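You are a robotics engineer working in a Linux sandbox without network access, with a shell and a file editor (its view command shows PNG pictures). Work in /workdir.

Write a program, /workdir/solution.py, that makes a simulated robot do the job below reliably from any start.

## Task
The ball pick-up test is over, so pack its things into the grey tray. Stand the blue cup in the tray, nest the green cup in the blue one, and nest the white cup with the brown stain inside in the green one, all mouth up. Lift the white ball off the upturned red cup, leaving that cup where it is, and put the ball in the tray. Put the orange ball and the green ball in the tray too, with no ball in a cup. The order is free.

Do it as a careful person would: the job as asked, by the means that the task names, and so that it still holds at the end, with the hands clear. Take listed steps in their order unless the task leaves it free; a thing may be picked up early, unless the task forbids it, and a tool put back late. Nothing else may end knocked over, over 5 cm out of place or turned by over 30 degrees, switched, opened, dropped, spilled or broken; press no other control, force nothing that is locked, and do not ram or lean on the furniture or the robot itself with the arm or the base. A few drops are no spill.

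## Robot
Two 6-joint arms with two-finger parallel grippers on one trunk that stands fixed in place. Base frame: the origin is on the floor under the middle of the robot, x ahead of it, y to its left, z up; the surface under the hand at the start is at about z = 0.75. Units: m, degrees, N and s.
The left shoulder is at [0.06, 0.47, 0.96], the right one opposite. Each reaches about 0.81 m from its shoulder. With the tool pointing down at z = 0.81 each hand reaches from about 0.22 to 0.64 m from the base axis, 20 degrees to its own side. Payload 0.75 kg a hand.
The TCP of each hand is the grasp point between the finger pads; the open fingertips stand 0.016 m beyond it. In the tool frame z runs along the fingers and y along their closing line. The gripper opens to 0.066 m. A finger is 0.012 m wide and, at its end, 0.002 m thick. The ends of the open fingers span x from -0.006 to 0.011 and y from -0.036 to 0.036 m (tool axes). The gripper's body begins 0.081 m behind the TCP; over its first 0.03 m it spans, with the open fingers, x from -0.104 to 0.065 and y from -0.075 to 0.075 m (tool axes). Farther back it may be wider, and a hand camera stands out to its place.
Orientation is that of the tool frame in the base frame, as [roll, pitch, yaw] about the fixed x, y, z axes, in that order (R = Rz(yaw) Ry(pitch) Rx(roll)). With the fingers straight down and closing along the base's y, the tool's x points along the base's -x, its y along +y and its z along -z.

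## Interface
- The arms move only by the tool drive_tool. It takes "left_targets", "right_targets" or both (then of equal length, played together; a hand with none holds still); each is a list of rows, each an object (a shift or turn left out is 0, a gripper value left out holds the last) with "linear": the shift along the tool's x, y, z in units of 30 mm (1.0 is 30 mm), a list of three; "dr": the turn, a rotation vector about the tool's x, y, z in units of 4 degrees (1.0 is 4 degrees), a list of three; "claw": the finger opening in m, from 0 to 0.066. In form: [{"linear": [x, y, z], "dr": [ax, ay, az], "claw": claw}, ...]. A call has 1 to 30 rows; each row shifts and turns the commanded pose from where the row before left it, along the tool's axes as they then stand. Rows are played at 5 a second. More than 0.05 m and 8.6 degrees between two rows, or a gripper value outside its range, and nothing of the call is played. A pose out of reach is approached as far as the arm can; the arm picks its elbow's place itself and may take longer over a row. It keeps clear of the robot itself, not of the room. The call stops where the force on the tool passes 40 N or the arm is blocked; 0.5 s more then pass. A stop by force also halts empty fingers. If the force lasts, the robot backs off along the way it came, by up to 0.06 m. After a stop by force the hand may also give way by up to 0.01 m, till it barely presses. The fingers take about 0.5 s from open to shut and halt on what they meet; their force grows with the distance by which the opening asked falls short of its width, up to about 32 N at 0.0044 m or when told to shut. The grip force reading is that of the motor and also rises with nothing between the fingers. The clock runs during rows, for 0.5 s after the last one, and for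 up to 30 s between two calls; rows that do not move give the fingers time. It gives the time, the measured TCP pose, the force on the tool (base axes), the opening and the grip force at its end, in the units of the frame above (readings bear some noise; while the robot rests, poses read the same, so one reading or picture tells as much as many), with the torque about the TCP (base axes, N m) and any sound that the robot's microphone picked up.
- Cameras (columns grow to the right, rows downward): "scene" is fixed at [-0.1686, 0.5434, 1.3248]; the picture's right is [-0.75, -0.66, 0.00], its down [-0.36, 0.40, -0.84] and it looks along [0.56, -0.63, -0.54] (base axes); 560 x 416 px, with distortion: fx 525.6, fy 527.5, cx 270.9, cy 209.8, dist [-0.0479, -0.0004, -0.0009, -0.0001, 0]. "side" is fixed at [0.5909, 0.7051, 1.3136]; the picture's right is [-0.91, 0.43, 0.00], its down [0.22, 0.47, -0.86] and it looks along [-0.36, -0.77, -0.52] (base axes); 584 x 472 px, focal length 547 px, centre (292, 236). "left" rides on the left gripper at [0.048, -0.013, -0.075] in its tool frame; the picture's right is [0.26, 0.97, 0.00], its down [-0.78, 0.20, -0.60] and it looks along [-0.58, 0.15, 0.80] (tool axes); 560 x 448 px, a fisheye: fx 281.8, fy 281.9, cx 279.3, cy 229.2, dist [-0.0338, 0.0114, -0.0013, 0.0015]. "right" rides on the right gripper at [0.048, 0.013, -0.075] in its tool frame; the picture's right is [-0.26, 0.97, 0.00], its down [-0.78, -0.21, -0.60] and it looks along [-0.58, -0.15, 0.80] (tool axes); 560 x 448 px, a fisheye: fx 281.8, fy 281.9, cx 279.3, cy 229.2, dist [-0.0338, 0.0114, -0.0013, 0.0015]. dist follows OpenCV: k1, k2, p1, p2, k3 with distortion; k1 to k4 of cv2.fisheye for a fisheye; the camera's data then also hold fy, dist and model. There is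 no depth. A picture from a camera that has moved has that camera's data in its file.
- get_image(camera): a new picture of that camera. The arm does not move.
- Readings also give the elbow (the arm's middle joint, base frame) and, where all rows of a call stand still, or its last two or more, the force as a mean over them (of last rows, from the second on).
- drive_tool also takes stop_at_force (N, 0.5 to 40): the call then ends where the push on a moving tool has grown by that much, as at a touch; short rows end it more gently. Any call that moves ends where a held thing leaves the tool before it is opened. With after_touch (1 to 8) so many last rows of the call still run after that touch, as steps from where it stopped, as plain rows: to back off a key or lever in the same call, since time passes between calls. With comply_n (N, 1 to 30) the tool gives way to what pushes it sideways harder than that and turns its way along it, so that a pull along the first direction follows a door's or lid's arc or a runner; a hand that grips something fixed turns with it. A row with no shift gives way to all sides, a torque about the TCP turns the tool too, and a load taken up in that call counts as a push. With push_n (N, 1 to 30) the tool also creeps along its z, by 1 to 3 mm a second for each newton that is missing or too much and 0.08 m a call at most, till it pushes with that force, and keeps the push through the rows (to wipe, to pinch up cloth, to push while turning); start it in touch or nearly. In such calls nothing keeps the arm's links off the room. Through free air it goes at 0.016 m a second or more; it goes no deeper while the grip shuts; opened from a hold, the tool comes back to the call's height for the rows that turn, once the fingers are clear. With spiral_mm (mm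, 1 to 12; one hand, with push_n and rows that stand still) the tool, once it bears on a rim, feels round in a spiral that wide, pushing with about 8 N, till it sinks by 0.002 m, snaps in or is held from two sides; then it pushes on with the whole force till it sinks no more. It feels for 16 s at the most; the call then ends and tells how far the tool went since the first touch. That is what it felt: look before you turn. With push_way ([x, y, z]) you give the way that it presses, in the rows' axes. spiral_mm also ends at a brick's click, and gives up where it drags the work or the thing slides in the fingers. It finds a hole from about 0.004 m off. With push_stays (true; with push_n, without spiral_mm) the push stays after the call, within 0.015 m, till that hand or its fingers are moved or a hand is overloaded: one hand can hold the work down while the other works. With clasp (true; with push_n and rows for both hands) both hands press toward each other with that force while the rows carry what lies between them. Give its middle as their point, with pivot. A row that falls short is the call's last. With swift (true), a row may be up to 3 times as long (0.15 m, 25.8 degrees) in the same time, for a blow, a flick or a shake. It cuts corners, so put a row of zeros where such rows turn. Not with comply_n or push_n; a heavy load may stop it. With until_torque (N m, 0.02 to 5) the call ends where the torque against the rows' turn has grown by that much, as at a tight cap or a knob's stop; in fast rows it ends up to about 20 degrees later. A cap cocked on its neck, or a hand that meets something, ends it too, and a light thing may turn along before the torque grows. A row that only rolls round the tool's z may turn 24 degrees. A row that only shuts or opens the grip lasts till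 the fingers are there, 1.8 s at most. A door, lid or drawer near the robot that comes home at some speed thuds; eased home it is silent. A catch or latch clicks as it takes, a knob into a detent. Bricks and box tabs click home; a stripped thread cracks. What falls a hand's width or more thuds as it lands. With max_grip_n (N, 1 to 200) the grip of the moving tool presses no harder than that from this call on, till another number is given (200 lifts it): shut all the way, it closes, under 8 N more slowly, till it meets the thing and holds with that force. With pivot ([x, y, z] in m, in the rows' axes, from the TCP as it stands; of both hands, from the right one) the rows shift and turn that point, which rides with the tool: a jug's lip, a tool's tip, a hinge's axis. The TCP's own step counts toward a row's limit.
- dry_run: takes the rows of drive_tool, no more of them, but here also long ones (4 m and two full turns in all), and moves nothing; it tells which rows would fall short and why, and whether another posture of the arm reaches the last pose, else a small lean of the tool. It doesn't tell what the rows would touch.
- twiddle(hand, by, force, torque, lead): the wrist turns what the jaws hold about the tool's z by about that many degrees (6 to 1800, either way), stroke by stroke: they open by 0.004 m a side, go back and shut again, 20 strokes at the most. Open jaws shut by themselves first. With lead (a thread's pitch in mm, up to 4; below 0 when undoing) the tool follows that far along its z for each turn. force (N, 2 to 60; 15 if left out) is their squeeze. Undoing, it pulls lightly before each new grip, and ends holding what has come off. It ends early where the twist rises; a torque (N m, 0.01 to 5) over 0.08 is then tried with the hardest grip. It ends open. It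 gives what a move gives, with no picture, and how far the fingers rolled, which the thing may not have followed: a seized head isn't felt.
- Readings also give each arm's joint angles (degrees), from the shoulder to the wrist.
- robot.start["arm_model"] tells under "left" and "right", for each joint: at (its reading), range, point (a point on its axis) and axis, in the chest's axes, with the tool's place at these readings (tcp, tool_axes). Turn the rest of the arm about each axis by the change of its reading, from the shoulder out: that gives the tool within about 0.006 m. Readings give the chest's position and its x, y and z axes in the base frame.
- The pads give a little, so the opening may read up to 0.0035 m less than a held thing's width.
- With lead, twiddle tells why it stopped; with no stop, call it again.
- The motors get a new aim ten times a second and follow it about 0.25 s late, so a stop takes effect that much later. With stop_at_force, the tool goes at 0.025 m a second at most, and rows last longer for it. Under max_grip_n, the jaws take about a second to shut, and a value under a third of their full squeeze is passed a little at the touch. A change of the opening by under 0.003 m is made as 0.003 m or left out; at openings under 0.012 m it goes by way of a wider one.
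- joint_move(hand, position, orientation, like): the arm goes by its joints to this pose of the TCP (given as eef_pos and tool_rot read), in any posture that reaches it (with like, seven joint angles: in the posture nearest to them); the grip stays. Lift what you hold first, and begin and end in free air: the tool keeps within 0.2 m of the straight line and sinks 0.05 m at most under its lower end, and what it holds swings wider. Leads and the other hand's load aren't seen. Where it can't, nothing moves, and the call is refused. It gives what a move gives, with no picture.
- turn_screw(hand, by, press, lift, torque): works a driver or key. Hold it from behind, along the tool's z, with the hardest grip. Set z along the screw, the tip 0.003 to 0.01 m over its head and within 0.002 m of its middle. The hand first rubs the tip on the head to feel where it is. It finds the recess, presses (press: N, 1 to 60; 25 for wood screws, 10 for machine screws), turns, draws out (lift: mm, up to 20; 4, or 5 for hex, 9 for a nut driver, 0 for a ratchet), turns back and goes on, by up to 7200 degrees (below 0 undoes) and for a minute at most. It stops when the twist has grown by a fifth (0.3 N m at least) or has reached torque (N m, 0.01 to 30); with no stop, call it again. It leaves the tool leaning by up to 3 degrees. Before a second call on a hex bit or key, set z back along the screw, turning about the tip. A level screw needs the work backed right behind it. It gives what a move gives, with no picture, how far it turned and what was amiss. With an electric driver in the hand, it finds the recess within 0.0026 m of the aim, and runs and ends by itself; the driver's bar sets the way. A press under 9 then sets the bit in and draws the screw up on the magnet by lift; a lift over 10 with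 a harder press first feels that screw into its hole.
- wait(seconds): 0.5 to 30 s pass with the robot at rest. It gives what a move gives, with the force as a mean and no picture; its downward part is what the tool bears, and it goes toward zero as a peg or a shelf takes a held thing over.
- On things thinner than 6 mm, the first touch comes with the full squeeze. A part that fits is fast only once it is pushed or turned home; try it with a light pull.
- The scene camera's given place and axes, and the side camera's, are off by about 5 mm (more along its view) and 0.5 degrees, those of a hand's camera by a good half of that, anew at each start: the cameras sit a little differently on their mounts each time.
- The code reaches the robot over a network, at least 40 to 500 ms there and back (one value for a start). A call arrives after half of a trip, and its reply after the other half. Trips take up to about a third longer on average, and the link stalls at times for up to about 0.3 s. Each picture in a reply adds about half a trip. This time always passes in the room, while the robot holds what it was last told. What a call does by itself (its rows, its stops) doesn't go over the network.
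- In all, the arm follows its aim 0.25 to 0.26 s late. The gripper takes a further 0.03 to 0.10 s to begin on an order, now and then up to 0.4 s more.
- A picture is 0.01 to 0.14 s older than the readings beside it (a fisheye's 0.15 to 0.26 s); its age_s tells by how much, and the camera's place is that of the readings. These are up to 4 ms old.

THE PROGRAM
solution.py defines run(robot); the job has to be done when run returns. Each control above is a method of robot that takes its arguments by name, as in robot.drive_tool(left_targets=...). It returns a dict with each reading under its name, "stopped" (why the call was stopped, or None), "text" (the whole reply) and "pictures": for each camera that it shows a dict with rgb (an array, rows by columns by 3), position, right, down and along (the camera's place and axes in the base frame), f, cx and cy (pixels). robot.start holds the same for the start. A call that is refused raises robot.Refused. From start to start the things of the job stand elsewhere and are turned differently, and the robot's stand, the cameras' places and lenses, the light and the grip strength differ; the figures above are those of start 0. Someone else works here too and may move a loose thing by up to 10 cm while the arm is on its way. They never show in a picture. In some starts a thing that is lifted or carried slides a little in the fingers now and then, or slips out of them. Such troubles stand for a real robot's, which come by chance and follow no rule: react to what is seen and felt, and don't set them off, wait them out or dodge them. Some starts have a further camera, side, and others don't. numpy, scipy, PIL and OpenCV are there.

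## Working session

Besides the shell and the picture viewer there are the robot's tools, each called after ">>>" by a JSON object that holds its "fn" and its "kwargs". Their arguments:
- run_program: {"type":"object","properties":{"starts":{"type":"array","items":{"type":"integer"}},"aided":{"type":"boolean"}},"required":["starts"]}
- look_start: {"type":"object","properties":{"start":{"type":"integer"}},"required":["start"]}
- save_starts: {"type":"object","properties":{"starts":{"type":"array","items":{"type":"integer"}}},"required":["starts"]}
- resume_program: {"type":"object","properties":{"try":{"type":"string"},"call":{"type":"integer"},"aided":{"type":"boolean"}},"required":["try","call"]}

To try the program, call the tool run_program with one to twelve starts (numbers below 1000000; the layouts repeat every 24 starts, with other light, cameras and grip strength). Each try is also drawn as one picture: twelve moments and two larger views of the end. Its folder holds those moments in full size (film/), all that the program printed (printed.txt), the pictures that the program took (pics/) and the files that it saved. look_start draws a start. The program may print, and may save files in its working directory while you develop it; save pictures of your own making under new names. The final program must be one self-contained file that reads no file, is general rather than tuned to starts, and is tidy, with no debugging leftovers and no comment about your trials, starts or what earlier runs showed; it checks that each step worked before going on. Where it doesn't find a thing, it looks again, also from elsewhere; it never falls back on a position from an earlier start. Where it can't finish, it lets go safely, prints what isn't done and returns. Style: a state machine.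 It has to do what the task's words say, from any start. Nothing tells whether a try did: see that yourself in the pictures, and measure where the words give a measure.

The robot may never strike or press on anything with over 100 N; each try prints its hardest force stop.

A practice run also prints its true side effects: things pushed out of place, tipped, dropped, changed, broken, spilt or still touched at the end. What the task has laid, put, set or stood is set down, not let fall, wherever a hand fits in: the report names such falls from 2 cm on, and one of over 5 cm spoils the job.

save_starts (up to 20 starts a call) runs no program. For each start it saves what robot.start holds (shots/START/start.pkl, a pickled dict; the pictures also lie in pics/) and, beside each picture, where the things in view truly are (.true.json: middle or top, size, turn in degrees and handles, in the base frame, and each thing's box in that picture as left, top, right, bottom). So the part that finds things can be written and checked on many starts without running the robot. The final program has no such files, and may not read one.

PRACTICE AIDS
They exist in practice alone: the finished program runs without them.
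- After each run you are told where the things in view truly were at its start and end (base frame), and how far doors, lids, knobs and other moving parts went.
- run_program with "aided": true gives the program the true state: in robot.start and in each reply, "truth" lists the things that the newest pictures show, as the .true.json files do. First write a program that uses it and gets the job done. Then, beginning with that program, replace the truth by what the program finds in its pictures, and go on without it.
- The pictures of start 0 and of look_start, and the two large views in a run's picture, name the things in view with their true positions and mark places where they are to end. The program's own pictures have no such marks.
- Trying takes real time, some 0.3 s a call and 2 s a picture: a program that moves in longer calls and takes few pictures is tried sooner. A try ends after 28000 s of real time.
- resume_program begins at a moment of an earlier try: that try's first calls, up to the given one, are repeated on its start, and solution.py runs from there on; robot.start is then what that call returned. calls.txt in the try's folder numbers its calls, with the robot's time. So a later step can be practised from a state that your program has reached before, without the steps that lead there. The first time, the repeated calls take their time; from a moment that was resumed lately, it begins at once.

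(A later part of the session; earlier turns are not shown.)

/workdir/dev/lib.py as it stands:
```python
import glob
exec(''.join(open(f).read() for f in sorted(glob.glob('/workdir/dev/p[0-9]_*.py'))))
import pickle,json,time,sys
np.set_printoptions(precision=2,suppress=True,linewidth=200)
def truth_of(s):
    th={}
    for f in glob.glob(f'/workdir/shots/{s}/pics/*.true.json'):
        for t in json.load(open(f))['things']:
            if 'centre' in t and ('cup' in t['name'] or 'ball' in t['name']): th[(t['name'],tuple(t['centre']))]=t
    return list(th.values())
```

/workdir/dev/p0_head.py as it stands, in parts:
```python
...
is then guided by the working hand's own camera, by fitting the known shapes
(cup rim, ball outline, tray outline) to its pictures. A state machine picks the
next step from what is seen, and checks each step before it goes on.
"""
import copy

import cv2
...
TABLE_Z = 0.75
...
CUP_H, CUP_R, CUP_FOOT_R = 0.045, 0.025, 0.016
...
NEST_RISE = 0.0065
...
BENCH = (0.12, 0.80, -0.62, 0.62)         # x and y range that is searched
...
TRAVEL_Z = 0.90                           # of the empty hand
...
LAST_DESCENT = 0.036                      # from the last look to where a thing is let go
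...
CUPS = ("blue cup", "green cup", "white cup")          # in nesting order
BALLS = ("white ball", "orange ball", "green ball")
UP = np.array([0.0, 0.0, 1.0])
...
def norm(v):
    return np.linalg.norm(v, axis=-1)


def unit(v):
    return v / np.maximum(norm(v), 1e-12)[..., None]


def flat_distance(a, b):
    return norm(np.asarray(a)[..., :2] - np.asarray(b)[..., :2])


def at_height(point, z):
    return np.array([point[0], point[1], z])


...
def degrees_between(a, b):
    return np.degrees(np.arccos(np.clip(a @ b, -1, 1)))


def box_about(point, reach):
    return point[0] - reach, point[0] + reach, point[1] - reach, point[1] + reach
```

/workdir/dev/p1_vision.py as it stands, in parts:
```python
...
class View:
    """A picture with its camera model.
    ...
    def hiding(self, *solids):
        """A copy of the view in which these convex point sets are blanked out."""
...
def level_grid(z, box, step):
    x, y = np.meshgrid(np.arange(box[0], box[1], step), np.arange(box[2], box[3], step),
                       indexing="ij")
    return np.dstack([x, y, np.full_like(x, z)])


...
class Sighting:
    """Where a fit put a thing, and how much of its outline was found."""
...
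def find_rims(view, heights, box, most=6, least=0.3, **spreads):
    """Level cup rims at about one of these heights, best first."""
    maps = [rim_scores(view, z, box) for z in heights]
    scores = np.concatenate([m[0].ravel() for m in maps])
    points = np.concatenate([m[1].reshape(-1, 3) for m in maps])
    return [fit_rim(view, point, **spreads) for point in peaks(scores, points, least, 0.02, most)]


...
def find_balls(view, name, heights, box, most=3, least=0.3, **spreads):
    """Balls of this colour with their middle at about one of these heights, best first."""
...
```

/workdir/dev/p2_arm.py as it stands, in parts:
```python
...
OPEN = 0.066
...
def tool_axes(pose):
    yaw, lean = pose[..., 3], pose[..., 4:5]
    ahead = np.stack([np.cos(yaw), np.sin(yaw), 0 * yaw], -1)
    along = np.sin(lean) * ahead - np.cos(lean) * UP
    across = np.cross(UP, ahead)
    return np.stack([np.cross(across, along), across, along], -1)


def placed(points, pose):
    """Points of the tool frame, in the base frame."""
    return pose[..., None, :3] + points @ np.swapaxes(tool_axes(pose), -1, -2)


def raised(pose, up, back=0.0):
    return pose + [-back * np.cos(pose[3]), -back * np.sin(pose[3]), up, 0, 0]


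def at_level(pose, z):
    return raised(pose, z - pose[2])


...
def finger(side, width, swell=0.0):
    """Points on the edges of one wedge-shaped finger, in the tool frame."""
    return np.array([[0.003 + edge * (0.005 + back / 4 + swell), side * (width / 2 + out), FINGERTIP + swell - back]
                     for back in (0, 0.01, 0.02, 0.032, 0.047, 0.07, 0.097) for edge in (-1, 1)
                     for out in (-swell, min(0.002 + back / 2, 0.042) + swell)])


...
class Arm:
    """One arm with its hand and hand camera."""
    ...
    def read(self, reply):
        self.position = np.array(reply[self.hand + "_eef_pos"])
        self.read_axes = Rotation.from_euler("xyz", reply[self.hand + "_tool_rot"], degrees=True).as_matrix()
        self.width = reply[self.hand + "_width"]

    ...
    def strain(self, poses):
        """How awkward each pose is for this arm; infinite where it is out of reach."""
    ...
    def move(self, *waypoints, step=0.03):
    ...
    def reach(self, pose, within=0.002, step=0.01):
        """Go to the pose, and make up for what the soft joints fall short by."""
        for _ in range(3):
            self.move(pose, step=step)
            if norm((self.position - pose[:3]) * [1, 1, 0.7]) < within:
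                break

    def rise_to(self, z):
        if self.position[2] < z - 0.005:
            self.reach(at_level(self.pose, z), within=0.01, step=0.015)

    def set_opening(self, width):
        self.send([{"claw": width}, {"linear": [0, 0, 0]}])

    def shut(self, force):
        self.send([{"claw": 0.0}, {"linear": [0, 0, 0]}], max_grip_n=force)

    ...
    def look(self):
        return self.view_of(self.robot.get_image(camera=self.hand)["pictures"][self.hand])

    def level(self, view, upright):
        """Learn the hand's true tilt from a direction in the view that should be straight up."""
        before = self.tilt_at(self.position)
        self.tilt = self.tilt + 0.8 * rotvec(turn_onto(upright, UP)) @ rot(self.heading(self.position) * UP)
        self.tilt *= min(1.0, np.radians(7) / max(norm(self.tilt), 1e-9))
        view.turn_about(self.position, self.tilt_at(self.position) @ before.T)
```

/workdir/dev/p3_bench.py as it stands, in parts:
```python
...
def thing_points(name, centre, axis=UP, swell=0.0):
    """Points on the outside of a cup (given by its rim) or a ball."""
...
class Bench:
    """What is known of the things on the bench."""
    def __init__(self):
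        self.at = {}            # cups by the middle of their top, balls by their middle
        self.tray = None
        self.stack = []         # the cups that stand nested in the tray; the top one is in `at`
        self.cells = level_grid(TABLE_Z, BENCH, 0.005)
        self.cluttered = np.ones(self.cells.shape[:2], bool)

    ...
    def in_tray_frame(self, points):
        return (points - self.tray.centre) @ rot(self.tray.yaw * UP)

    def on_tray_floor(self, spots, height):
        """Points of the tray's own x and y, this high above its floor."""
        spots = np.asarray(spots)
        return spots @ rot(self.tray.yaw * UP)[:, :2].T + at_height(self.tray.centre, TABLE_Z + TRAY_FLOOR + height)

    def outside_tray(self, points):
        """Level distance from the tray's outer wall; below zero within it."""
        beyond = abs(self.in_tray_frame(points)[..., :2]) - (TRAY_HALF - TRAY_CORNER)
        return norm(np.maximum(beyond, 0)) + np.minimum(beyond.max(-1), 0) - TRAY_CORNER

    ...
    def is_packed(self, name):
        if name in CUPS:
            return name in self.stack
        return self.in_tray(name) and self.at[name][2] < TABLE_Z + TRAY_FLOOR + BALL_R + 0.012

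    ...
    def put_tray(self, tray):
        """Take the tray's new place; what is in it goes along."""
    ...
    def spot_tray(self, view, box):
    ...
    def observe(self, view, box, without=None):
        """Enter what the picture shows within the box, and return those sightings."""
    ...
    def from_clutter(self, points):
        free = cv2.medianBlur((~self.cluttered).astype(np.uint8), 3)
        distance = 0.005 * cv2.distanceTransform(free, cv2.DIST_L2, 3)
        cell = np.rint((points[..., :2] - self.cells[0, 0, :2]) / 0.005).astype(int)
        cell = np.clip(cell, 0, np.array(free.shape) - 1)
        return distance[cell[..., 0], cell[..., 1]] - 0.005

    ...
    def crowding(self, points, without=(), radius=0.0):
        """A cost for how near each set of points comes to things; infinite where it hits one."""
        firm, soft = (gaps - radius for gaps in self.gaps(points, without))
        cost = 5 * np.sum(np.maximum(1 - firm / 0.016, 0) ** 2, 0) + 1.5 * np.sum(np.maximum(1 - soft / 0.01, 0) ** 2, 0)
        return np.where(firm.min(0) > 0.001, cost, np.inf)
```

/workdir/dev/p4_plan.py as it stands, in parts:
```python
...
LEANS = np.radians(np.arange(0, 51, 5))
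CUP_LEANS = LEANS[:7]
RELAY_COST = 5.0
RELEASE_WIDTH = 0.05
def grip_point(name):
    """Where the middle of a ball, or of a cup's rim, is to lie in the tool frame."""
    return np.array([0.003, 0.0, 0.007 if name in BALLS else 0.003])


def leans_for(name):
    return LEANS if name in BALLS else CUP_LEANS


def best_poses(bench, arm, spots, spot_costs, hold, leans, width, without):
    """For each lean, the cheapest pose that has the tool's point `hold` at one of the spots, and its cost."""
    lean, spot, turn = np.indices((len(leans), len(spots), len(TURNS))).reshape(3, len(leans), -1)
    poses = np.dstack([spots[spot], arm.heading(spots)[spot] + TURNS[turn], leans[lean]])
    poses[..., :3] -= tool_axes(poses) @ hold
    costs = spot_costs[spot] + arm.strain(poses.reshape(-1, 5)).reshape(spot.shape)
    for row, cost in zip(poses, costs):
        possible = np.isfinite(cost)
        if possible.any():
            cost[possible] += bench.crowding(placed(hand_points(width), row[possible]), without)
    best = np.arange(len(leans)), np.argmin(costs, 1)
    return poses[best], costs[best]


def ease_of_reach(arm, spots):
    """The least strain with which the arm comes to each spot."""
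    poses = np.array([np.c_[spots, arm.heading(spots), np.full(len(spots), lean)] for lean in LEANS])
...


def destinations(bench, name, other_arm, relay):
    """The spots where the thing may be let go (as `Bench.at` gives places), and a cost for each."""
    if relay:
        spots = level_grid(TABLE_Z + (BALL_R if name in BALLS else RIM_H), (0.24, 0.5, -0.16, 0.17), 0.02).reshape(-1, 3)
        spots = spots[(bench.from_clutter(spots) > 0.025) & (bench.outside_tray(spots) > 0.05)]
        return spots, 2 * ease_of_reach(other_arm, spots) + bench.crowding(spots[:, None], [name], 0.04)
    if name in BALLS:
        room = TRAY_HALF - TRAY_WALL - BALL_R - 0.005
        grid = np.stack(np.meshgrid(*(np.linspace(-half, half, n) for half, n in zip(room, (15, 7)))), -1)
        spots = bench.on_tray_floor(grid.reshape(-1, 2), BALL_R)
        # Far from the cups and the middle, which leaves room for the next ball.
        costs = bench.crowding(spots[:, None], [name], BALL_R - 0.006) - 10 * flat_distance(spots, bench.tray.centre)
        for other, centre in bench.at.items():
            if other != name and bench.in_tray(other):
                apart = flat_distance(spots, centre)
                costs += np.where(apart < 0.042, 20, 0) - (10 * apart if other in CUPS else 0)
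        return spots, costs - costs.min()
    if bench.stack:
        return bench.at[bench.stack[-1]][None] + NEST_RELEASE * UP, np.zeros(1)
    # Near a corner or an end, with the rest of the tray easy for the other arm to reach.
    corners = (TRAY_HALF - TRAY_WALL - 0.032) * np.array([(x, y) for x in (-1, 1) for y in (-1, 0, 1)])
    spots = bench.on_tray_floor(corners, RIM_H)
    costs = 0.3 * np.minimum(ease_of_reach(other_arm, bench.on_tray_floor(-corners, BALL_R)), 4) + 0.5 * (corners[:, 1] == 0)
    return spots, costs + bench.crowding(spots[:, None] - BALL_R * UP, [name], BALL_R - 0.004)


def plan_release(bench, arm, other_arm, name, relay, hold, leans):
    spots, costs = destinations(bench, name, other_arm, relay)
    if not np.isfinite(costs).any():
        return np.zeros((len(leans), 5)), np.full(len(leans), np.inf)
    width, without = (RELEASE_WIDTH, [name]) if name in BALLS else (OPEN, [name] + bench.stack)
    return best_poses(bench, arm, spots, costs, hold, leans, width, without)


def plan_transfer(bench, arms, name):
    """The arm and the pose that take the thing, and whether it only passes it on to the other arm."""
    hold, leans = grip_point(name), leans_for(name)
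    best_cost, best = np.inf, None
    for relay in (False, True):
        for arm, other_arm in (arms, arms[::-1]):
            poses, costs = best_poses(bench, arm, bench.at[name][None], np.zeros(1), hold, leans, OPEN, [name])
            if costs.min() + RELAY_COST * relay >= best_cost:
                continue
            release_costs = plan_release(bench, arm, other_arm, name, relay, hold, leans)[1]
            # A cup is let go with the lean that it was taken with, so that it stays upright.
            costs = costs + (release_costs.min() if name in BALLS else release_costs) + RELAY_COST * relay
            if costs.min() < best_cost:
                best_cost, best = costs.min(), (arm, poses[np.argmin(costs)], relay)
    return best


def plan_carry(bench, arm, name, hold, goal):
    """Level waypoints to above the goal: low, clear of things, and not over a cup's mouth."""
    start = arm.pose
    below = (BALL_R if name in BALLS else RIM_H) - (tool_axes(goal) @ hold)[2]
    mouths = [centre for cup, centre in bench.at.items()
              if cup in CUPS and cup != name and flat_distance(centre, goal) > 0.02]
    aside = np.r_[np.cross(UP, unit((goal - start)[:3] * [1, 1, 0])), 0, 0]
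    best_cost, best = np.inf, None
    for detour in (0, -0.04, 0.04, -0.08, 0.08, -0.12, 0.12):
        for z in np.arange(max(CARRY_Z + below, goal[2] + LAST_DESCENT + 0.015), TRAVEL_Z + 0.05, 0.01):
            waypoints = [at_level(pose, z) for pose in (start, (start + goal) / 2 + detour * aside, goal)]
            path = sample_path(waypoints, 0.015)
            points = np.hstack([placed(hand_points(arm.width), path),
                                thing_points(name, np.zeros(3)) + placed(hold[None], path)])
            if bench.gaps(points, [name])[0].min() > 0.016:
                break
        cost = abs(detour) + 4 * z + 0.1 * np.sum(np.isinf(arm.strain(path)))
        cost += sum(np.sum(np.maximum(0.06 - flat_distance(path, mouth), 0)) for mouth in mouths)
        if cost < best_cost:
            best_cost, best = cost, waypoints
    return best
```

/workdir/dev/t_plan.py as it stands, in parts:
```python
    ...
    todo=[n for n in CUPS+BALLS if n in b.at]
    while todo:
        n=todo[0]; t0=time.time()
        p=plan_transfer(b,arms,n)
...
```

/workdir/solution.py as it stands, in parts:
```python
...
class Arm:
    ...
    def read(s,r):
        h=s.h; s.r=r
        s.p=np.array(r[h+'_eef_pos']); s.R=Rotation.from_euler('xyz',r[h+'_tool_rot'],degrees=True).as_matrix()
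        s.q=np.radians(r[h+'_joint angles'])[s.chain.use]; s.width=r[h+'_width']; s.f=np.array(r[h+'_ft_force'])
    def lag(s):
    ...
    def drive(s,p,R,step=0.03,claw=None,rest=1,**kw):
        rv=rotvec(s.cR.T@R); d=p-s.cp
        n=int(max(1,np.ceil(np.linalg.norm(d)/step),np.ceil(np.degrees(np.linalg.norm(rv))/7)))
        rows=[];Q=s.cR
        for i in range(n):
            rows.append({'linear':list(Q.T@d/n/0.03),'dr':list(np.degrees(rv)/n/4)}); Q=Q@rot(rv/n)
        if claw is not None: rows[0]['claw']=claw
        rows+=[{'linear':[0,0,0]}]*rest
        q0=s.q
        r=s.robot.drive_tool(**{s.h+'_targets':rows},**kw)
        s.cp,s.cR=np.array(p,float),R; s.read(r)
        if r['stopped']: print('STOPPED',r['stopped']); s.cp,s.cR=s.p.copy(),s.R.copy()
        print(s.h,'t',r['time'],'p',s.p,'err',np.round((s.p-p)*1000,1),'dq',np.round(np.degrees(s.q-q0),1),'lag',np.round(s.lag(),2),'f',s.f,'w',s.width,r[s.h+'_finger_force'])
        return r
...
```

```bash
cd /workdir && python3 - <<'E'
s=open('dev/p4_plan.py').read()
a=s.index('def destinations'); b=s.index('def plan_release')
s=s[:a]+'''def ball_spots(bench, name):
    """Spots in the tray for this ball, costed with the room that they leave for the balls to come."""
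    room = TRAY_HALF - TRAY_WALL - BALL_R - 0.005
    grid = np.stack(np.meshgrid(*(np.linspace(-half, half, n) for half, n in zip(room, (15, 7)))), -1)
    spots = bench.on_tray_floor(grid.reshape(-1, 2), BALL_R)

    def squeeze(apart):
        return 4 * np.maximum(1 - (apart - 2 * BALL_R) / 0.016, 0) ** 2

    costs = bench.crowding(spots[:, None], BALLS, BALL_R)
    to_come = 0
    for other in BALLS:
        if other != name and bench.is_packed(other):
            costs += squeeze(flat_distance(spots, bench.at[other]))
        elif other != name:
            to_come += 1
    second = costs + squeeze(flat_distance(spots[:, None], spots))          # [first, second]
    if to_come == 2:
        second = second + np.min(second[:, None] + squeeze(flat_distance(spots[:, None], spots)), 2)
    costs = costs + (second.min(1) if to_come else 0)
    return spots, costs - min(costs.min(), 20)


def destinations(bench, name, other_arm, relay):
    """The spots where the thing may be let go (as `Bench.at` gives places), and a cost for each."""
    if relay:
        spots = level_grid(TABLE_Z + (BALL_R if name in BALLS else RIM_H), (0.24, 0.5, -0.16, 0.17), 0.02).reshape(-1, 3)
        spots = spots[(bench.from_clutter(spots) > 0.025) & (bench.outside_tray(spots) > 0.05)]
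        return spots, 2 * ease_of_reach(other_arm, spots) + bench.crowding(spots[:, None], [name], 0.045)
    if name in BALLS:
        return ball_spots(bench, name)
    if bench.stack:
        return bench.at[bench.stack[-1]][None] + NEST_RELEASE * UP, np.zeros(1)
    # In a corner if that can be done, with the rest of the tray easy for the other arm to reach.
    corners = (TRAY_HALF - TRAY_WALL - 0.031) * np.array([(x, y) for x in (-1, 1) for y in (-1, 0, 1)])
    spots = bench.on_tray_floor(corners, RIM_H)
    costs = 0.3 * np.minimum(ease_of_reach(other_arm, bench.on_tray_floor(-corners, BALL_R)), 4) + 1.5 * (corners[:, 1] == 0)
    return spots, costs + bench.crowding(spots[:, None] - BALL_R * UP, [name], BALL_R)


'''+s[b:]
a=s.index('def plan_transfer'); b=s.index('def plan_carry')
s=s[:a]+'''def plan_transfer(bench, arms, name):
    """The arm and the pose that take the thing, and whether it only passes it on to the other arm."""
    hold, leans = grip_point(name), leans_for(name)
    pairs = (arms, arms[::-1])
    direct = {arm: plan_release(bench, arm, other, name, False, hold, leans)[1] for arm, other in pairs}
    best_cost, best = np.inf, None
    for relay in (False, True):
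        for arm, other in pairs:
            poses, costs = best_poses(bench, arm, bench.at[name][None], np.zeros(1), hold, leans, OPEN, [name])
            release = direct[arm]
            if relay:
                costs = costs + RELAY_COST + direct[other].min()
                if costs.min() >= best_cost:
                    continue
                release = plan_release(bench, arm, other, name, True, hold, leans)[1]
            # A cup is let go with the lean that it was taken with, so that it stays upright.
            costs = costs + (release.min() if name in BALLS else release)
            if costs.min() < best_cost:
                best_cost, best = costs.min(), (arm, poses[np.argmin(costs)], relay)
    return best


'''+s[b:]
s=s.replace("RELAY_COST = 5.0","RELAY_COST = 3.0")
open('dev/p4_plan.py','w').write(s)
s=open('dev/p3_bench.py').read()
s=s.replace("1 - firm / 0.016","1 - firm / 0.013")
open('dev/p3_bench.py','w').write(s)
s=open('dev/t_plan.py').read()
s=s.replace("    while todo:\n","    for _ in range(10):\n        if not todo: break\n")
open('dev/t_plan.py','w').write(s)
E
timeout 500 python3 dev/t_plan.py 0 9 12 17 18 23 | cut -c1-150
```

```text
start 0 missing [] tray [  0.33  -0.04 106.27] 2.4s
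   blue cup    left        pick turn    0 lean  0 gap  38/ 17 | put turn   30 lean  0 gap   8/ 58 cost 1.0 at [ 51. -21.] z 0.859 det 0.00 0.1s
   green cup   left        pick turn    0 lean  0 gap  72/ 13 | put turn    0 lean  0 gap  23/ 58 cost 0.0 at [ 51. -21.] z 0.868 det 0.04 0.1s
   white cup   left        pick turn   -0 lean  0 gap  77/ 23 | put turn    0 lean  0 gap  29/ 65 cost 0.0 at [ 51. -21.] z 0.874 det 0.00 0.1s
   white ball  left        pick turn   -0 lean 30 gap  13/ 31 | put turn   75 lean 10 gap  12/ 66 cost 0.5 at [24. 27.] z 0.859 det 0.00 0.7s
   orange ball right       pick turn   30 lean 15 gap  57/  9 | put turn   60 lean  5 gap  10/ 49 cost 1.2 at [-49.   9.] z 0.839 det 0.00 0.7s
   green ball  right       pick turn   30 lean  0 gap  16/ 18 | put turn   60 lean  0 gap   9/  9 cost 2.7 at [-8. -9.] z 0.839 det 0.00 0.7s
start 9 missing [] tray [  0.37  -0.16 128.71] 2.4s
   blue cup    right       pick turn    0 lean 25 gap  21/ 34 | put turn   45 lean 25 gap  10/ 38 cost 1.5 at [-51.  21.] z 0.860 det 0.08 0.1s
   green cup   right       pick turn    0 lean 25 gap  19/ 21 | put turn  -15 lean 25 gap  22/ 63 cost 0.7 at [-51.  21.] z 0.869 det 0.04 0.1s
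   white cup   right       pick turn    0 lean  0 gap  43/ 38 | put turn   -0 lean  0 gap  29/ 66 cost 0.0 at [-51.  21.] z 0.874 det 0.00 0.1s
   white ball  right       pick turn    0 lean 20 gap  13/ 31 | put turn  -15 lean  0 gap  11/ 74 cost 0.2 at [33. 18.] z 0.849 det 0.00 0.6s
   orange ball right       pick turn    0 lean  0 gap 100/ 49 | put turn   30 lean  5 gap  10/  7 cost 1.5 at [-16. -18.] z 0.849 det 0.00 0.6s
   green ball  right       pick turn    0 lean  0 gap  31/ 32 | put turn  -15 lean  0 gap   8/  4 cost 2.5 at [ 41. -27.] z 0.839 det 0.08 0.6s
start 12 missing [] tray [  0.42  -0.14 165.61] 2.0s
   blue cup    right       pick turn    0 lean 10 gap  68/ 12 | put turn    0 lean 10 gap   8/ 60 cost 1.3 at [-51.  21.] z 0.859 det 0.00 0.1s
   green cup   left  RELAY pick turn    0 lean  0 gap 170/ 21 | put turn    0 lean  0 gap  25/ 36 cost 0.0 at [ 108. -115.] z 0.859 det 0.00 0.3s
   green cup   right       pick turn    0 lean  0 gap  34/ 38 | put turn    0 lean  0 gap  23/ 77 cost 0.0 at [-51.  21.] z 0.868 det 0.00 0.1s
   white cup   right       pick turn  -30 lean  0 gap  40/  9 | put turn    0 lean  0 gap  29/ 83 cost 0.0 at [-51.  21.] z 0.874 det 0.00 0.1s
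   white ball  right       pick turn    0 lean 20 gap  13/ 31 | put turn   30 lean  5 gap  12/ 70 cost 0.1 at [33. 18.] z 0.849 det 0.04 0.6s
   orange ball right       pick turn    0 lean  0 gap  94/ 45 | put turn   60 lean  0 gap  11/  5 cost 1.6 at [-16. -18.] z 0.859 det 0.04 0.6s
   green ball  right       pick turn    0 lean  0 gap  91/ 87 | put turn   15 lean  0 gap   8/  4 cost 2.5 at [ 41. -27.] z 0.839 det 0.00 0.6s
start 17 missing [] tray [ 0.46  0.1  67.81] 2.0s
   blue cup    left        pick turn    0 lean  5 gap  27/ 16 | put turn  -30 lean  5 gap   8/ 60 cost 1.3 at [ 51. -21.] z 0.859 det 0.00 0.1s
   green cup   left        pick turn    0 lean  5 gap 127/ 29 | put turn    0 lean  5 gap  22/ 59 cost 0.0 at [ 51. -21.] z 0.868 det 0.00 0.1s
   white cup   left        pick turn   15 lean  5 gap  42/ 16 | put turn    0 lean  5 gap  29/ 65 cost 0.0 at [ 51. -21.] z 0.874 det 0.00 0.1s
   white ball  left        pick turn    0 lean 40 gap  13/ 31 | put turn   15 lean 10 gap  13/ 65 cost 0.1 at [24. 27.] z 0.849 det 0.08 0.6s
   orange ball right       pick turn    0 lean 25 gap 115/ 13 | put turn   30 lean 30 gap   9/ 42 cost 2.5 at [-49.   9.] z 0.840 det 0.00 0.4s
   green ball  right       pick turn    0 lean  0 gap 177/ 18 | put turn  -15 lean 40 gap   5/  4 cost 4.8 at [ -8. -18.] z 0.839 det 0.00 0.4s
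start 18 missing [] tray [ 0.48 -0.15 74.67] 2.0s
   blue cup    right       pick turn    0 lean 15 gap  45/ 44 | put turn    0 lean 15 gap   9/ 53 cost 1.6 at [-51. -21.] z 0.859 det 0.00 0.1s
   green cup   left  RELAY pick turn    0 lean  0 gap 164/133 | put turn    0 lean  0 gap  20/ 73 cost 0.0 at [105. 189.] z 0.859 det 0.00 0.4s
   green cup   right       pick turn   -0 lean  0 gap  34/ 81 | put turn    0 lean  0 gap  23/ 74 cost 0.0 at [-51. -21.] z 0.868 det 0.00 0.1s
   white cup   right       pick turn    0 lean  0 gap  20/ 21 | put turn    0 lean  0 gap  29/ 80 cost 0.0 at [-51. -21.] z 0.874 det 0.00 0.1s
   white ball  right       pick turn    0 lean 40 gap  13/ 31 | put turn  -60 lean  5 gap  12/ 70 cost 0.2 at [-24.  27.] z 0.849 det 0.00 0.6s
   orange ball right       pick turn    0 lean 10 gap  42/ 34 | put turn   60 lean 10 gap  11/ 26 cost 1.1 at [49.  9.] z 0.839 det 0.00 0.6s
   green ball  right       pick turn   30 lean  0 gap 145/ 12 | put turn   30 lean  5 gap  10/  8 cost 2.5 at [ 8. -9.] z 0.849 det 0.12 0.6s
start 23 missing [] tray [ 0.33 -0.22  9.  ] 2.1s
   blue cup    right       pick turn    0 lean  0 gap  36/ 13 | put turn   15 lean  0 gap   7/ 58 cost 1.9 at [ 51. -21.] z 0.859 det 0.00 0.1s
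   green cup   left  RELAY pick turn   -0 lean  0 gap  63/ 17 | put turn    0 lean  0 gap  53/ 18 cost 0.0 at [ 22. 222.] z 0.859 det 0.00 0.5s
   green cup   right       pick turn    0 lean  0 gap  56/ 43 | put turn    0 lean  0 gap  23/ 58 cost 0.0 at [ 51. -21.] z 0.868 det 0.00 0.1s
   white cup   right       pick turn  -75 lean  0 gap  17/  6 | put turn    0 lean  0 gap  29/ 64 cost 0.0 at [ 51. -21.] z 0.874 det 0.00 0.1s
   white ball  right       pick turn    0 lean 20 gap  13/ 31 | put turn   60 lean 10 gap  11/ 61 cost 0.5 at [-33. -18.] z 0.849 det 0.08 0.5s
   orange ball right       pick turn    0 lean 10 gap  93/ 10 | put turn   90 lean  5 gap  10/  7 cost 1.8 at [16. 18.] z 0.849 det 0.08 0.5s
   green ball  right       pick turn   60 lean  0 gap  27/  1 | put turn   45 lean  0 gap   8/  4 cost 2.6 at [-41.  27.] z 0.839 det 0.00 0.5s
```

```bash
cd /workdir && cat > dev/p5_job.py <<'E'

# ------------------------------------------------------------ state machine

MOST_TRIES = 8
MOST_STATES = 400
HOVER_UP, HOVER_BACK = 0.085, 0.05
GRIP_FORCE = 5
LOOKOUTS = [(0.32, 0.08), (0.32, 0.32), (0.48, 0.2), (0.5, 0.42), (0.25, 0.2)]      # the left arm's; mirrored for the right


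class Job:
    """Each state is a method that acts, checks the outcome and returns the next state."""

    def __init__(self, robot):
        self.robot = robot
        self.arms = (Arm(robot, "left"), Arm(robot, "right"))
        self.fixed_cameras = [camera for camera in ("side", "scene") if camera in robot.start["pictures"]]
        self.bench = Bench()
        self.tries = collections.Counter()
        self.inspected = False
        self.arm = self.arms[0]     # the arm at work
        self.name = None            # the thing at work
        self.relay = False          # whether it is only passed on to the other arm
        self.goal = None            # the pose at which it is to be taken or let go
        self.taken_at = None
        self.hold = None            # its place in the tool frame while it is held

    def run(self):
        state = self.survey
        for _ in range(MOST_STATES):
            try:
                state = state()
            except (Stopped, self.robot.Refused):
                state = self.recover
            if state is None:
                break
        self.report()

    def report(self):
        undone = [name for name in CUPS + BALLS if not self.bench.is_packed(name)]
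        print("Not packed: " + ", ".join(undone) if undone else "Everything is packed.")

    # ---- helpers

    @property
    def other_arm(self):
        return self.arms[self.arm is self.arms[0]]

    def travel(self, arm, pose):
        """Take the empty hand to a pose, above everything on the bench."""
        if flat_distance(arm.position, pose) > 0.06:
            arm.rise_to(TRAVEL_Z)
            arm.move(at_level(pose, max(pose[2], TRAVEL_Z)))
        arm.reach(pose, within=0.008, step=0.02)

    def park(self, arm):
        pose = np.r_[arm.shoulder + [0.24, 0.06 * arm.side, 0.12], 0, 0]
        if norm(arm.position - pose[:3]) > 0.04:
            arm.rise_to(TRAVEL_Z)
            arm.move(pose, step=0.04)

    def take_up(self, arm):
        self.arm = arm
        self.park(self.other_arm)

    def is_holding(self):
        return self.hold is not None and 0.03 < self.arm.width < 0.056

    def fit_near(self, view, centre):
        """The thing at work, if it is seen close to this place."""
        heights, box = centre[2] + np.array([-0.006, 0, 0.006]), box_about(centre, 0.016)
        if self.name in BALLS:
            found = find_balls(view, self.name, heights, box, most=1, least=0.15)
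        else:
            found = find_rims(view, heights, box, most=1, least=0.15)
        return found[0] if found and found[0].support > 0.55 else None

    def look(self):
        """A view from the hand. What it holds is measured anew, and left out of the view."""
        arm = self.arm
        view = arm.look()
        if self.hold is None:
            return view
        load = self.fit_near(view, arm.position + arm.axes @ self.hold.centre)
        if load is not None:
            self.hold.centre = (load.centre - arm.position) @ arm.axes
            if self.name in CUPS and degrees_between(load.axis @ arm.axes, self.hold.axis) > 6:
                self.hold.axis = load.axis @ arm.axes
        return view.hiding(thing_points(self.name, arm.position + arm.axes @ self.hold.centre,
                                        arm.axes @ self.hold.axis, swell=0.0015))

    def scan(self, centre, reach=0.14):
        """Bring the map round this place up to date with the hand's camera."""
        view, box = self.look(), box_about(centre, reach)
        without = None if self.hold is None else self.name
        seen = self.bench.observe(view, box, without)
        uprights = [thing.axis for name, thing in seen.items()
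                    if name not in BALLS and thing.cover > 0.6 and degrees_between(thing.axis, UP) < 9]
        if uprights and degrees_between(unit(np.median(uprights, 0)), UP) > 1:
            self.arm.level(view, unit(np.median(uprights, 0)))
            seen = self.bench.observe(view, box, without)
        return seen

    def look_over(self, arm, point, turn=0.0, height=0.13):
        """Scan round a point from above and a little behind it."""
        heading = arm.heading(point)
        poses = np.array([raised(np.r_[at_height(point, TABLE_Z + CUP_H), heading + turn, lean], height, back)
                          for back in (0.04, 0.08, 0.12) for lean in LEANS[:6]])
        costs = arm.strain(poses) + 10 * flat_distance(poses, point)
        if not np.isfinite(costs.min()):
            return {}
        self.take_up(arm)
        self.travel(arm, poses[np.argmin(costs)])
        return self.scan(point, 0.2)

    def arms_by_nearness(self, point):
        return sorted(self.arms, key=lambda arm: flat_distance(arm.shoulder, point) - 0.08 * (arm is self.arm))

    def release_pose(self):
        """Where to let go of the held thing: where it belongs, else on bare bench, else where it came from."""
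        axis = self.hold.axis
        leans = LEANS if self.name in BALLS else np.array([np.arctan2(-axis[0], -axis[2])])
        for self.relay in (True,) if self.relay else (False, True):
            poses, costs = plan_release(self.bench, self.arm, self.other_arm, self.name, self.relay,
                                        self.hold.centre, leans, self.goal)
            if np.isfinite(costs.min()):
                return poses[np.argmin(costs)]
        return self.taken_at

    # ---- states

    def survey(self):
        """With both arms out of the way, map the bench from the fixed cameras."""
        for arm in self.arms:
            self.park(arm)
        for camera in self.fixed_cameras:
            self.bench.observe(View(self.robot.get_image(camera=camera)["pictures"][camera]), BENCH)
        return self.choose

    def choose(self):
        """Pick the next thing, and the arm and the grip for it."""
        bench = self.bench
        waiting = [name for name in CUPS[len(bench.stack):][:1] + BALLS
                   if not bench.is_packed(name) and self.tries[name] < MOST_TRIES]
        if not waiting:
            return self.finish if self.inspected or bench.tray is None else self.inspect
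        self.inspected = False
        for self.name in waiting:
            if bench.tray is None or self.name not in bench.at:
                self.tries[self.name] += 1
                return self.search
            plan = plan_transfer(bench, self.arms, self.name)
            if plan is not None:
                self.tries[self.name] += 1
                arm, self.goal, self.relay = plan
                self.take_up(arm)
                return self.approach
        self.tries[self.name] += 1
        self.look_over(self.arms_by_nearness(bench.at[self.name])[0], bench.at[self.name])
        return self.choose

    def search(self):
        """Look for the missing thing: with the fixed cameras, then from over each part of the bench."""
        def found():
            return self.bench.tray is not None and self.name in self.bench.at

        self.survey()
        lookouts = [(arm, np.array([x, y * arm.side, TABLE_Z])) for arm in self.arms for x, y in LOOKOUTS]
        for arm, point in lookouts:
            if found():
                break
            self.look_over(arm, point, height=0.17)
        if not found():
            self.tries[self.name] += MOST_TRIES // 3
        return self.choose

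    def approach(self):
        """Hover by the thing, make sure that it is the right one, and settle on the grip."""
        bench, name = self.bench, self.name
        back = HOVER_BACK
        for _ in range(4):
            hover = raised(self.goal, HOVER_UP, back)
            self.travel(self.arm, hover)
            thing = self.scan(self.goal).get(name)
            if thing is None:
                bench.at.pop(name, None)
                return self.choose
            plan = None if bench.is_packed(name) else plan_transfer(bench, self.arms, name, self.arm, self.goal)
            if plan is None or plan[0] is not self.arm:
                return self.choose
            former, (_, self.goal, self.relay) = self.goal, plan
            if flat_distance(former, self.goal) < 0.03 and abs(former[3] - self.goal[3]) < 0.4:
                if thing.named_by_looks:
                    return self.grip
                back += 0.03
        return self.choose

    def grip(self):
        """Come down on the thing, looking on the way, and shut the fingers on it."""
        arm, name = self.arm, self.name
        offset = tool_axes(self.goal) @ grip_point(name)
        arm.move(raised(self.goal, 0.055), step=0.02)
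        for height in (0.03, 0.0):
            arm.reach(raised(self.goal, height), within=0.003)
            thing = self.fit_near(self.look(), self.goal[:3] + offset)
            if thing is None or norm(thing.centre - offset - self.goal[:3]) > 0.014:
                return self.recover
            self.goal[:3] = thing.centre - offset
        arm.reach(self.goal, within=0.0025)
        self.taken_at = self.goal
        self.hold = Sighting((thing.centre - arm.position) @ arm.axes * [1, 0, 1], 1, 1, UP @ arm.axes)
        arm.shut(GRIP_FORCE)
        if not self.is_holding():
            return self.recover
        del self.bench.at[name]
        arm.reach(raised(self.goal, 0.03), within=0.01)
        return self.carry if self.is_holding() else self.recover

    def carry(self):
        """Take the thing to above its place, as the hand's own camera finds that place."""
        arm, bench = self.arm, self.bench
        self.goal = None
        self.goal = self.release_pose()
        for _ in range(4):
            arm.move(*plan_carry(bench, arm, self.name, self.hold.centre, self.goal), step=0.015)
            seen = self.scan(self.goal, 0.16)
            if not self.is_holding():
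                return self.recover
            former, self.goal = self.goal, self.release_pose()
            if flat_distance(former, self.goal) < 0.025 and abs(former[3] - self.goal[3]) < 0.4:
                if self.relay or "tray" in seen:
                    return self.set_down
                arm.move(raised(arm.pose, 0.08, 0.03), step=0.015)
                self.scan(self.goal, 0.22)
                self.goal = self.release_pose()
        self.relay = True
        return self.carry

    def set_down(self):
        """Lower the thing to its place, lining it up on the way, and let go."""
        arm, bench, name = self.arm, self.bench, self.name
        nesting = name in CUPS and bench.stack and not self.relay
        spot = placed(self.hold.centre[None], self.goal)[0]
        for _ in range(3):
            arm.reach(raised(self.goal, LAST_DESCENT))
            view, former = self.look(), spot
            if nesting:
                rim = self.fit_near(view, bench.at[bench.stack[-1]])
                if rim is None:
                    return self.carry
                bench.at[bench.stack[-1]] = rim.centre
                tips = self.goal[2] - placed(finger(1, arm.width), self.goal)[:, 2].min()
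                sunk = -(tool_axes(self.goal) @ self.hold.centre)[2]
                spot = rim.centre + max(tips - sunk + 0.004, NEST_RISE + 0.003) * UP
            elif not self.relay:
                tray = bench.spot_tray(view, box_about(bench.tray.centre, 0.12))
                if tray is None:
                    return self.carry
                in_tray = bench.in_tray_frame(spot)
                bench.put_tray(tray)
                spot = at_height(bench.on_tray_floor(in_tray[:2], 0), spot[2])
            if flat_distance(spot, former) > 0.015:
                return self.carry
            self.goal = np.r_[spot - tool_axes(self.goal) @ self.hold.centre, self.goal[3:]]
            if flat_distance(self.goal, arm.position) < (0.0025 if nesting else 0.004):
                break
        arm.reach(raised(self.goal, 0 if nesting else 0.0015), within=0.003, step=0.006)
        if not self.is_holding():
            return self.recover
        arm.set_opening(OPEN if name in CUPS else RELEASE_WIDTH)
        self.hold = None
        bench.at[name] = spot
        return self.check

    def check(self):
        """Draw the hand back and see that the thing stands or lies where it was put."""
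        arm, bench, name = self.arm, self.bench, self.name
        spot = bench.at.pop(name)
        arm.move(raised(self.goal, 0.06), step=0.012)
        arm.set_opening(OPEN)
        arm.reach(raised(self.goal, HOVER_UP + 0.015, HOVER_BACK), within=0.008, step=0.02)
        if name in BALLS or self.relay:
            self.scan(spot)
            return self.choose
        below = bench.at[bench.stack[-1]] if bench.stack else None
        seen = self.scan(spot)
        if not bench.stack:
            if bench.in_tray(name):
                bench.stack.append(name)
        elif name not in seen and bench.stack[-1] in seen:
            bench.at[name] = bench.at.pop(bench.stack[-1])
            bench.stack.append(name)
        return self.choose

    def recover(self):
        """After a stop or a miss: get clear, and find out how things stand."""
        arm = self.arm
        if self.is_holding():
            arm.rise_to(min(arm.position[2] + 0.04, TRAVEL_Z))
            return self.carry
        self.hold = None
        arm.set_opening(OPEN)
        arm.rise_to(TRAVEL_Z)
        if self.name is None:
            return self.survey
        self.bench.at.pop(self.name, None)
        self.scan(arm.position, 0.2)
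        return self.choose

    def inspect(self):
        """Look into the tray; what isn't seen there counts as not packed."""
        bench = self.bench
        unseen = {name for name in BALLS if bench.is_packed(name)} | set(bench.stack[-1:])
        for turn in (0, 1.2, -1.2):
            unseen -= set(self.look_over(self.arms_by_nearness(bench.tray.centre)[0], bench.tray.centre, turn))
            if not unseen:
                break
        for name in unseen:
            bench.at.pop(name, None)
        self.inspected = True
        return self.choose

    def finish(self):
        for arm in self.arms:
            self.park(arm)


def run(robot):
    Job(robot).run()
E
python3 - <<'E'
import re
s=open('/workdir/dev/p0_head.py').read()
s=s.replace("import copy\n","import collections\nimport copy\n")
open('/workdir/dev/p0_head.py','w').write(s)
s=open('/workdir/dev/p4_plan.py').read()
s=s.replace('''def best_poses(bench, arm, spots, spot_costs, hold, leans, width, without):
    """For each lean, the cheapest pose that has the tool's point `hold` at one of the spots, and its cost."""''','''def best_poses(bench, arm, spots, spot_costs, hold, leans, width, without, former):
    """For each lean, the cheapest pose that has the tool's point `hold` at one of the spots, and its cost.

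    Poses like the former choice, if there is one, are a little preferred.
    """''')
s=s.replace('''    for row, cost in zip(poses, costs):
''','''    if former is not None:
        costs += 0.6 * np.minimum(abs(poses[..., 3] - former[3]) + 15 * flat_distance(poses, former), 1)
    for row, cost in zip(poses, costs):
''')
s=s.replace("def plan_release(bench, arm, other_arm, name, relay, hold, leans):","def plan_release(bench, arm, other_arm, name, relay, hold, leans, former=None):")
s=s.replace("return best_poses(bench, arm, spots, costs, hold, leans, width, without)","return best_poses(bench, arm, spots, costs, hold, leans, width, without, former)")
s=s.replace("def plan_transfer(bench, arms, name):","def plan_transfer(bench, arms, name, former_arm=None, former=None):")
s=s.replace('''hold, leans, OPEN, [name])
            release = direct[arm]''','''hold, leans, OPEN, [name], former)
            costs = costs + (0 if arm is former_arm else 0.5)
            release = direct[arm]''')
open('/workdir/dev/p4_plan.py','w').write(s)
s=open('/workdir/dev/p2_arm.py').read()
s=s.replace('''        for _ in range(3):
            self.move(pose, step=step)
            if norm((self.position - pose[:3]) * [1, 1, 0.7]) < within:
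                break
''','''        for _ in range(3):
            if norm((self.position - pose[:3]) * [1, 1, 0.7]) < within and norm((self.pose - pose)[3:]) < 0.05:
                break
            self.move(pose, step=step)
''')
open('/workdir/dev/p2_arm.py','w').write(s)
E
cat > dev/z_dev.py <<'E'

# ======================= development logging (not part of the final program)
import pickle, time, traceback, sys
np.set_printoptions(precision=3, suppress=True, linewidth=200)
LOG = open("log.txt", "w"); LOOKS = []; CTX = dict(t=0.0, calls=0, truth=None, job=None, pics=0)
def log(*a):
    print("%6.1f c%-3d" % (CTX["t"], CTX["calls"]), *a, file=LOG, flush=True)
def mm(v): return "[" + " ".join("%.1f" % x for x in np.asarray(v) * 1000) + "]"
def pp(p): return "(%.3f %.3f %.3f y%.0f l%.0f)" % (p[0], p[1], p[2], np.degrees(p[3]), np.degrees(p[4]))
class Spy:
    def __init__(s, r): s.r = r; s.start = r.start; s.Refused = r.Refused
    def __getattr__(s, k):
        f = getattr(s.r, k)
        def g(**kw):
            CTX["calls"] += 1
            try: rep = f(**kw)
            except s.r.Refused as e:
                log("REFUSED", k, e); raise
            CTX["t"] = rep.get("time", CTX["t"]); CTX["reply"] = rep
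            if rep.get("stopped"): log("STOPPED", rep["stopped"], "|", rep["text"][:300].replace("\n", " "))
            elif any(w in rep.get("text", "") for w in ("sound", "heard", "short")): log("TEXT", rep["text"][:400].replace("\n", " "))
            if k == "get_image":
                CTX["truth"] = rep.get("truth"); j = CTX["job"]; CTX["pics"] += 1
                pic = dict(rep["pictures"][kw["camera"]]); pic["rgb"] = cv2.imencode(".png", np.asarray(pic["rgb"]))[1]
                arms = [{a: b for a, b in vars(arm).items() if a != "robot"} for arm in j.arms]
                LOOKS.append(copy.deepcopy(dict(call=CTX["calls"], camera=kw["camera"], pic=pic, truth=rep.get("truth"), arms=arms, state=CTX.get("state"),
                     bench={a: b for a, b in vars(j.bench).items() if a not in ("cells", "tray", "cluttered")}, cluttered=np.packbits(j.bench.cluttered),
                     tray=None if j.bench.tray is None else vars(j.bench.tray), name=j.name, goal=j.goal, hold=None if j.hold is None else vars(j.hold))))
                log("  picture #%d %s" % (len(LOOKS) - 1, kw["camera"]))
            return rep
        return g
def off_truth(name, c):
    T = CTX["truth"]
    if not T: return ""
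    key = "tray" if name == "tray" else "tennis" if name in BALLS else "cup"
    P = [np.array(t["centre"]) + (0, 0, -.014 if key == "tray" else 0 if key == "tennis" else .0212) for t in T if key in t["name"] and "centre" in t]
    if not P: return ""
    return " off" + mm(min((c - p for p in P), key=norm))
def show(name, s):
    return "%s %s s%.2f/%.2f%s%s%s" % (name, mm(s.centre), s.support, s.cover, "" if name in BALLS else " tilt%.1f" % degrees_between(s.axis, UP), "" if s.named_by_looks else " unnamed", off_truth(name, s.centre))
def wrap(cls, name, after):
    f = getattr(cls, name)
    def g(self, *a, **k):
        r = f(self, *a, **k); after(self, r, *a, **k); return r
    setattr(cls, name, g)
wrap(Arm, "move", lambda s, r, *w, **k: log("  move", s.hand, pp(w[-1]), "err", mm(s.position - w[-1][:3]), "way", s.shoulder_way, "w%.1f" % (s.width * 1000), "F%.0f" % norm(np.array(CTX["reply"][s.hand + "_ft_force"]))))
wrap(Arm, "shut", lambda s, r, f: log("  shut w%.1f" % (s.width * 1000), CTX["reply"][s.hand + "_finger_force"]))
wrap(Arm, "level", lambda s, r, v, u: log("  tilt", np.degrees(s.tilt).round(1)))
wrap(Bench, "observe", lambda s, r, *a, **k: [log("    seen", show(n, t)) for n, t in r.items()] or log("    seen nothing"))
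wrap(Job, "fit_near", lambda s, r, v, c, *a, **k: log("    near", "none" if r is None else show(s.name, r) + " moved" + mm(r.centre - c) + " tool" + mm((r.centre - s.arm.position) @ s.arm.axes)))
def wrap_state(name):
    f = getattr(Job, name)
    def g(self):
        CTX["state"] = name
        log(name.upper(), self.name, self.arm.hand, "relay" if self.relay else "", "" if self.goal is None else pp(self.goal), self.bench.stack if name == "choose" else "")
        return f(self)
    g.__name__ = name
    setattr(Job, name, g)
for _n in ("survey", "choose", "search", "approach", "grip", "carry", "set_down", "check", "recover", "inspect", "finish"): wrap_state(_n)
def run(robot):
    job = Job(Spy(robot)); CTX["job"] = job
    log("shifts", [(mm(a.camera_shift), round(a.shift_quality, 2)) for a in job.arms])
    try: job.run()
    except Exception:
        log(traceback.format_exc()); print(traceback.format_exc()[-600:])
    pickle.dump(LOOKS, open("looks.pkl", "wb"))
    print("t", CTX["t"], "pics", CTX["pics"], dict(job.tries))
E
cat > dev/build.sh <<'E'
#!/bin/bash
cd /workdir
if [ "$1" = final ]; then cat dev/p[0-9]_*.py > solution.py; else cat dev/p[0-9]_*.py dev/z_dev.py > solution.py; fi
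python3 -m py_compile solution.py && wc -l solution.py
E
chmod +x dev/build.sh; dev/build.sh
```

```text
1483 solution.py
```

>>> {"fn": "run_program", "kwargs": {"starts": [0], "aided": true}}

```text
start 0: the program ran to its end; ended at 2997 s after 1722 calls; force stops 0; side effects: none; picture: runs/006_start0/film.png
truly, at the start (base frame, m): small plastic cup middle [0.425, 0.239, 0.772], turned 115.0 degrees; ball tray top [0.336, -0.028, 0.754], turned 106.0 degrees; small plastic cup middle [0.281, 0.282, 0.772], turned -99.0 degrees; stained plastic cup middle [0.343, 0.163, 0.772], turned -14.0 degrees; table tennis ball middle [0.587, 0.07, 0.816], turned -90.0 degrees; table tennis ball middle [0.524, -0.099, 0.77], turned -85.0 degrees; table tennis ball middle [0.34, -0.174, 0.77], turned 44.0 degrees; ball tray middle [0.336, -0.028, 0.764], turned 106.0 degrees; barrel power plug middle [0.52, 0.297, 0.761], turned -124.0 degrees; barrel power jack middle [0.546, 0.279, 0.76], turned -124.0 degrees; small plastic cup middle [0.587, 0.07, 0.774], turned -90.0 degrees; taped wire joint middle [0.541, 0.246, 0.755], turned -104.0 degrees; red spare wire middle [0.58, 0.284, 0.759]; orange extension wire middle [0.584, 0.283, 0.76]; brown extension wire middle [0.585, 0.281, 0.76]; motor power cord middle [0.513, 0.492, 0.758]
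truly, at the end (base frame, m): small plastic cup middle [0.305, 0.013, 0.776], turned -170.0 degrees; ball tray top [0.336, -0.028, 0.754], turned 106.0 degrees; small plastic cup middle [0.305, 0.013, 0.783], turned -138.0 degrees; stained plastic cup middle [0.305, 0.013, 0.789], turned 30.0 degrees; table tennis ball middle [0.327, -0.069, 0.774], turned 87.0 degrees; table tennis ball middle [0.441, 0.056, 0.77], turned 30.0 degrees; table tennis ball middle [0.34, -0.174, 0.77], turned 44.0 degrees; ball tray middle [0.336, -0.028, 0.764], turned 106.0 degrees; cleaning cloth middle [0.3, -0.668, 0.753], its own corners [[0.192, -0.577, 0.756], [0.207, -0.775, 0.754], [0.406, -0.759, 0.753], [0.391, -0.56, 0.753]], 100% lying open; bench scale tare button middle [0.474, -0.515, 0.769], slid to -0.0 (shut 0.0, open 0.002); motor power cord middle [0.513, 0.492, 0.758]; battery tester slider middle [0.508, -0.691, 0.779], slid to -0.0 (shut 0.0, open 0.012); battery tester middle [0.53, -0.66, 0.767], turned -90.0 degrees; bench scale middle [0.56, -0.46, 0.759], turned -90.0 degrees; barrel power plug middle [0.52, 0.297, 0.761], turned -124.0 degrees
truly, parts that move: bench power switch turns from -10 (shut) to 10 (open) degrees: 10 at the start, 10 to 10 on the way, 10 at the end; motor shaft turns from 0 (shut) to 360 (open) degrees: -0 at the start, -0 to -0 on the way, -0 at the end; bench scale tare button slides from 0 (shut) to 2 (open) mm: -0 at the start, -0 to -0 on the way, -0 at the end; battery tester slider slides from 0 (shut) to 12 (open) mm: -0 at the start, -0 to -0 on the way, -0 at the end; tool box clasp turns from 0 (shut) to 80 (open) degrees: 0 at the start, 0 to 0 on the way, 0 at the end; tool box handle turns from 0 (shut) to 90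 (open) degrees: -0 at the start, -0 to -0 on the way, -0 at the end; tool box lid turns from 0 (shut) to 100 (open) degrees: -0 at the start, -0 to -0 on the way, -0 at the end
Not packed: white ball, orange ball, green ball
t 2997.2 pics 698 {'blue cup': 1, 'green cup': 1, 'white cup': 1, 'white ball': 8, 'orange ball': 8, 'green ball': 8}
```

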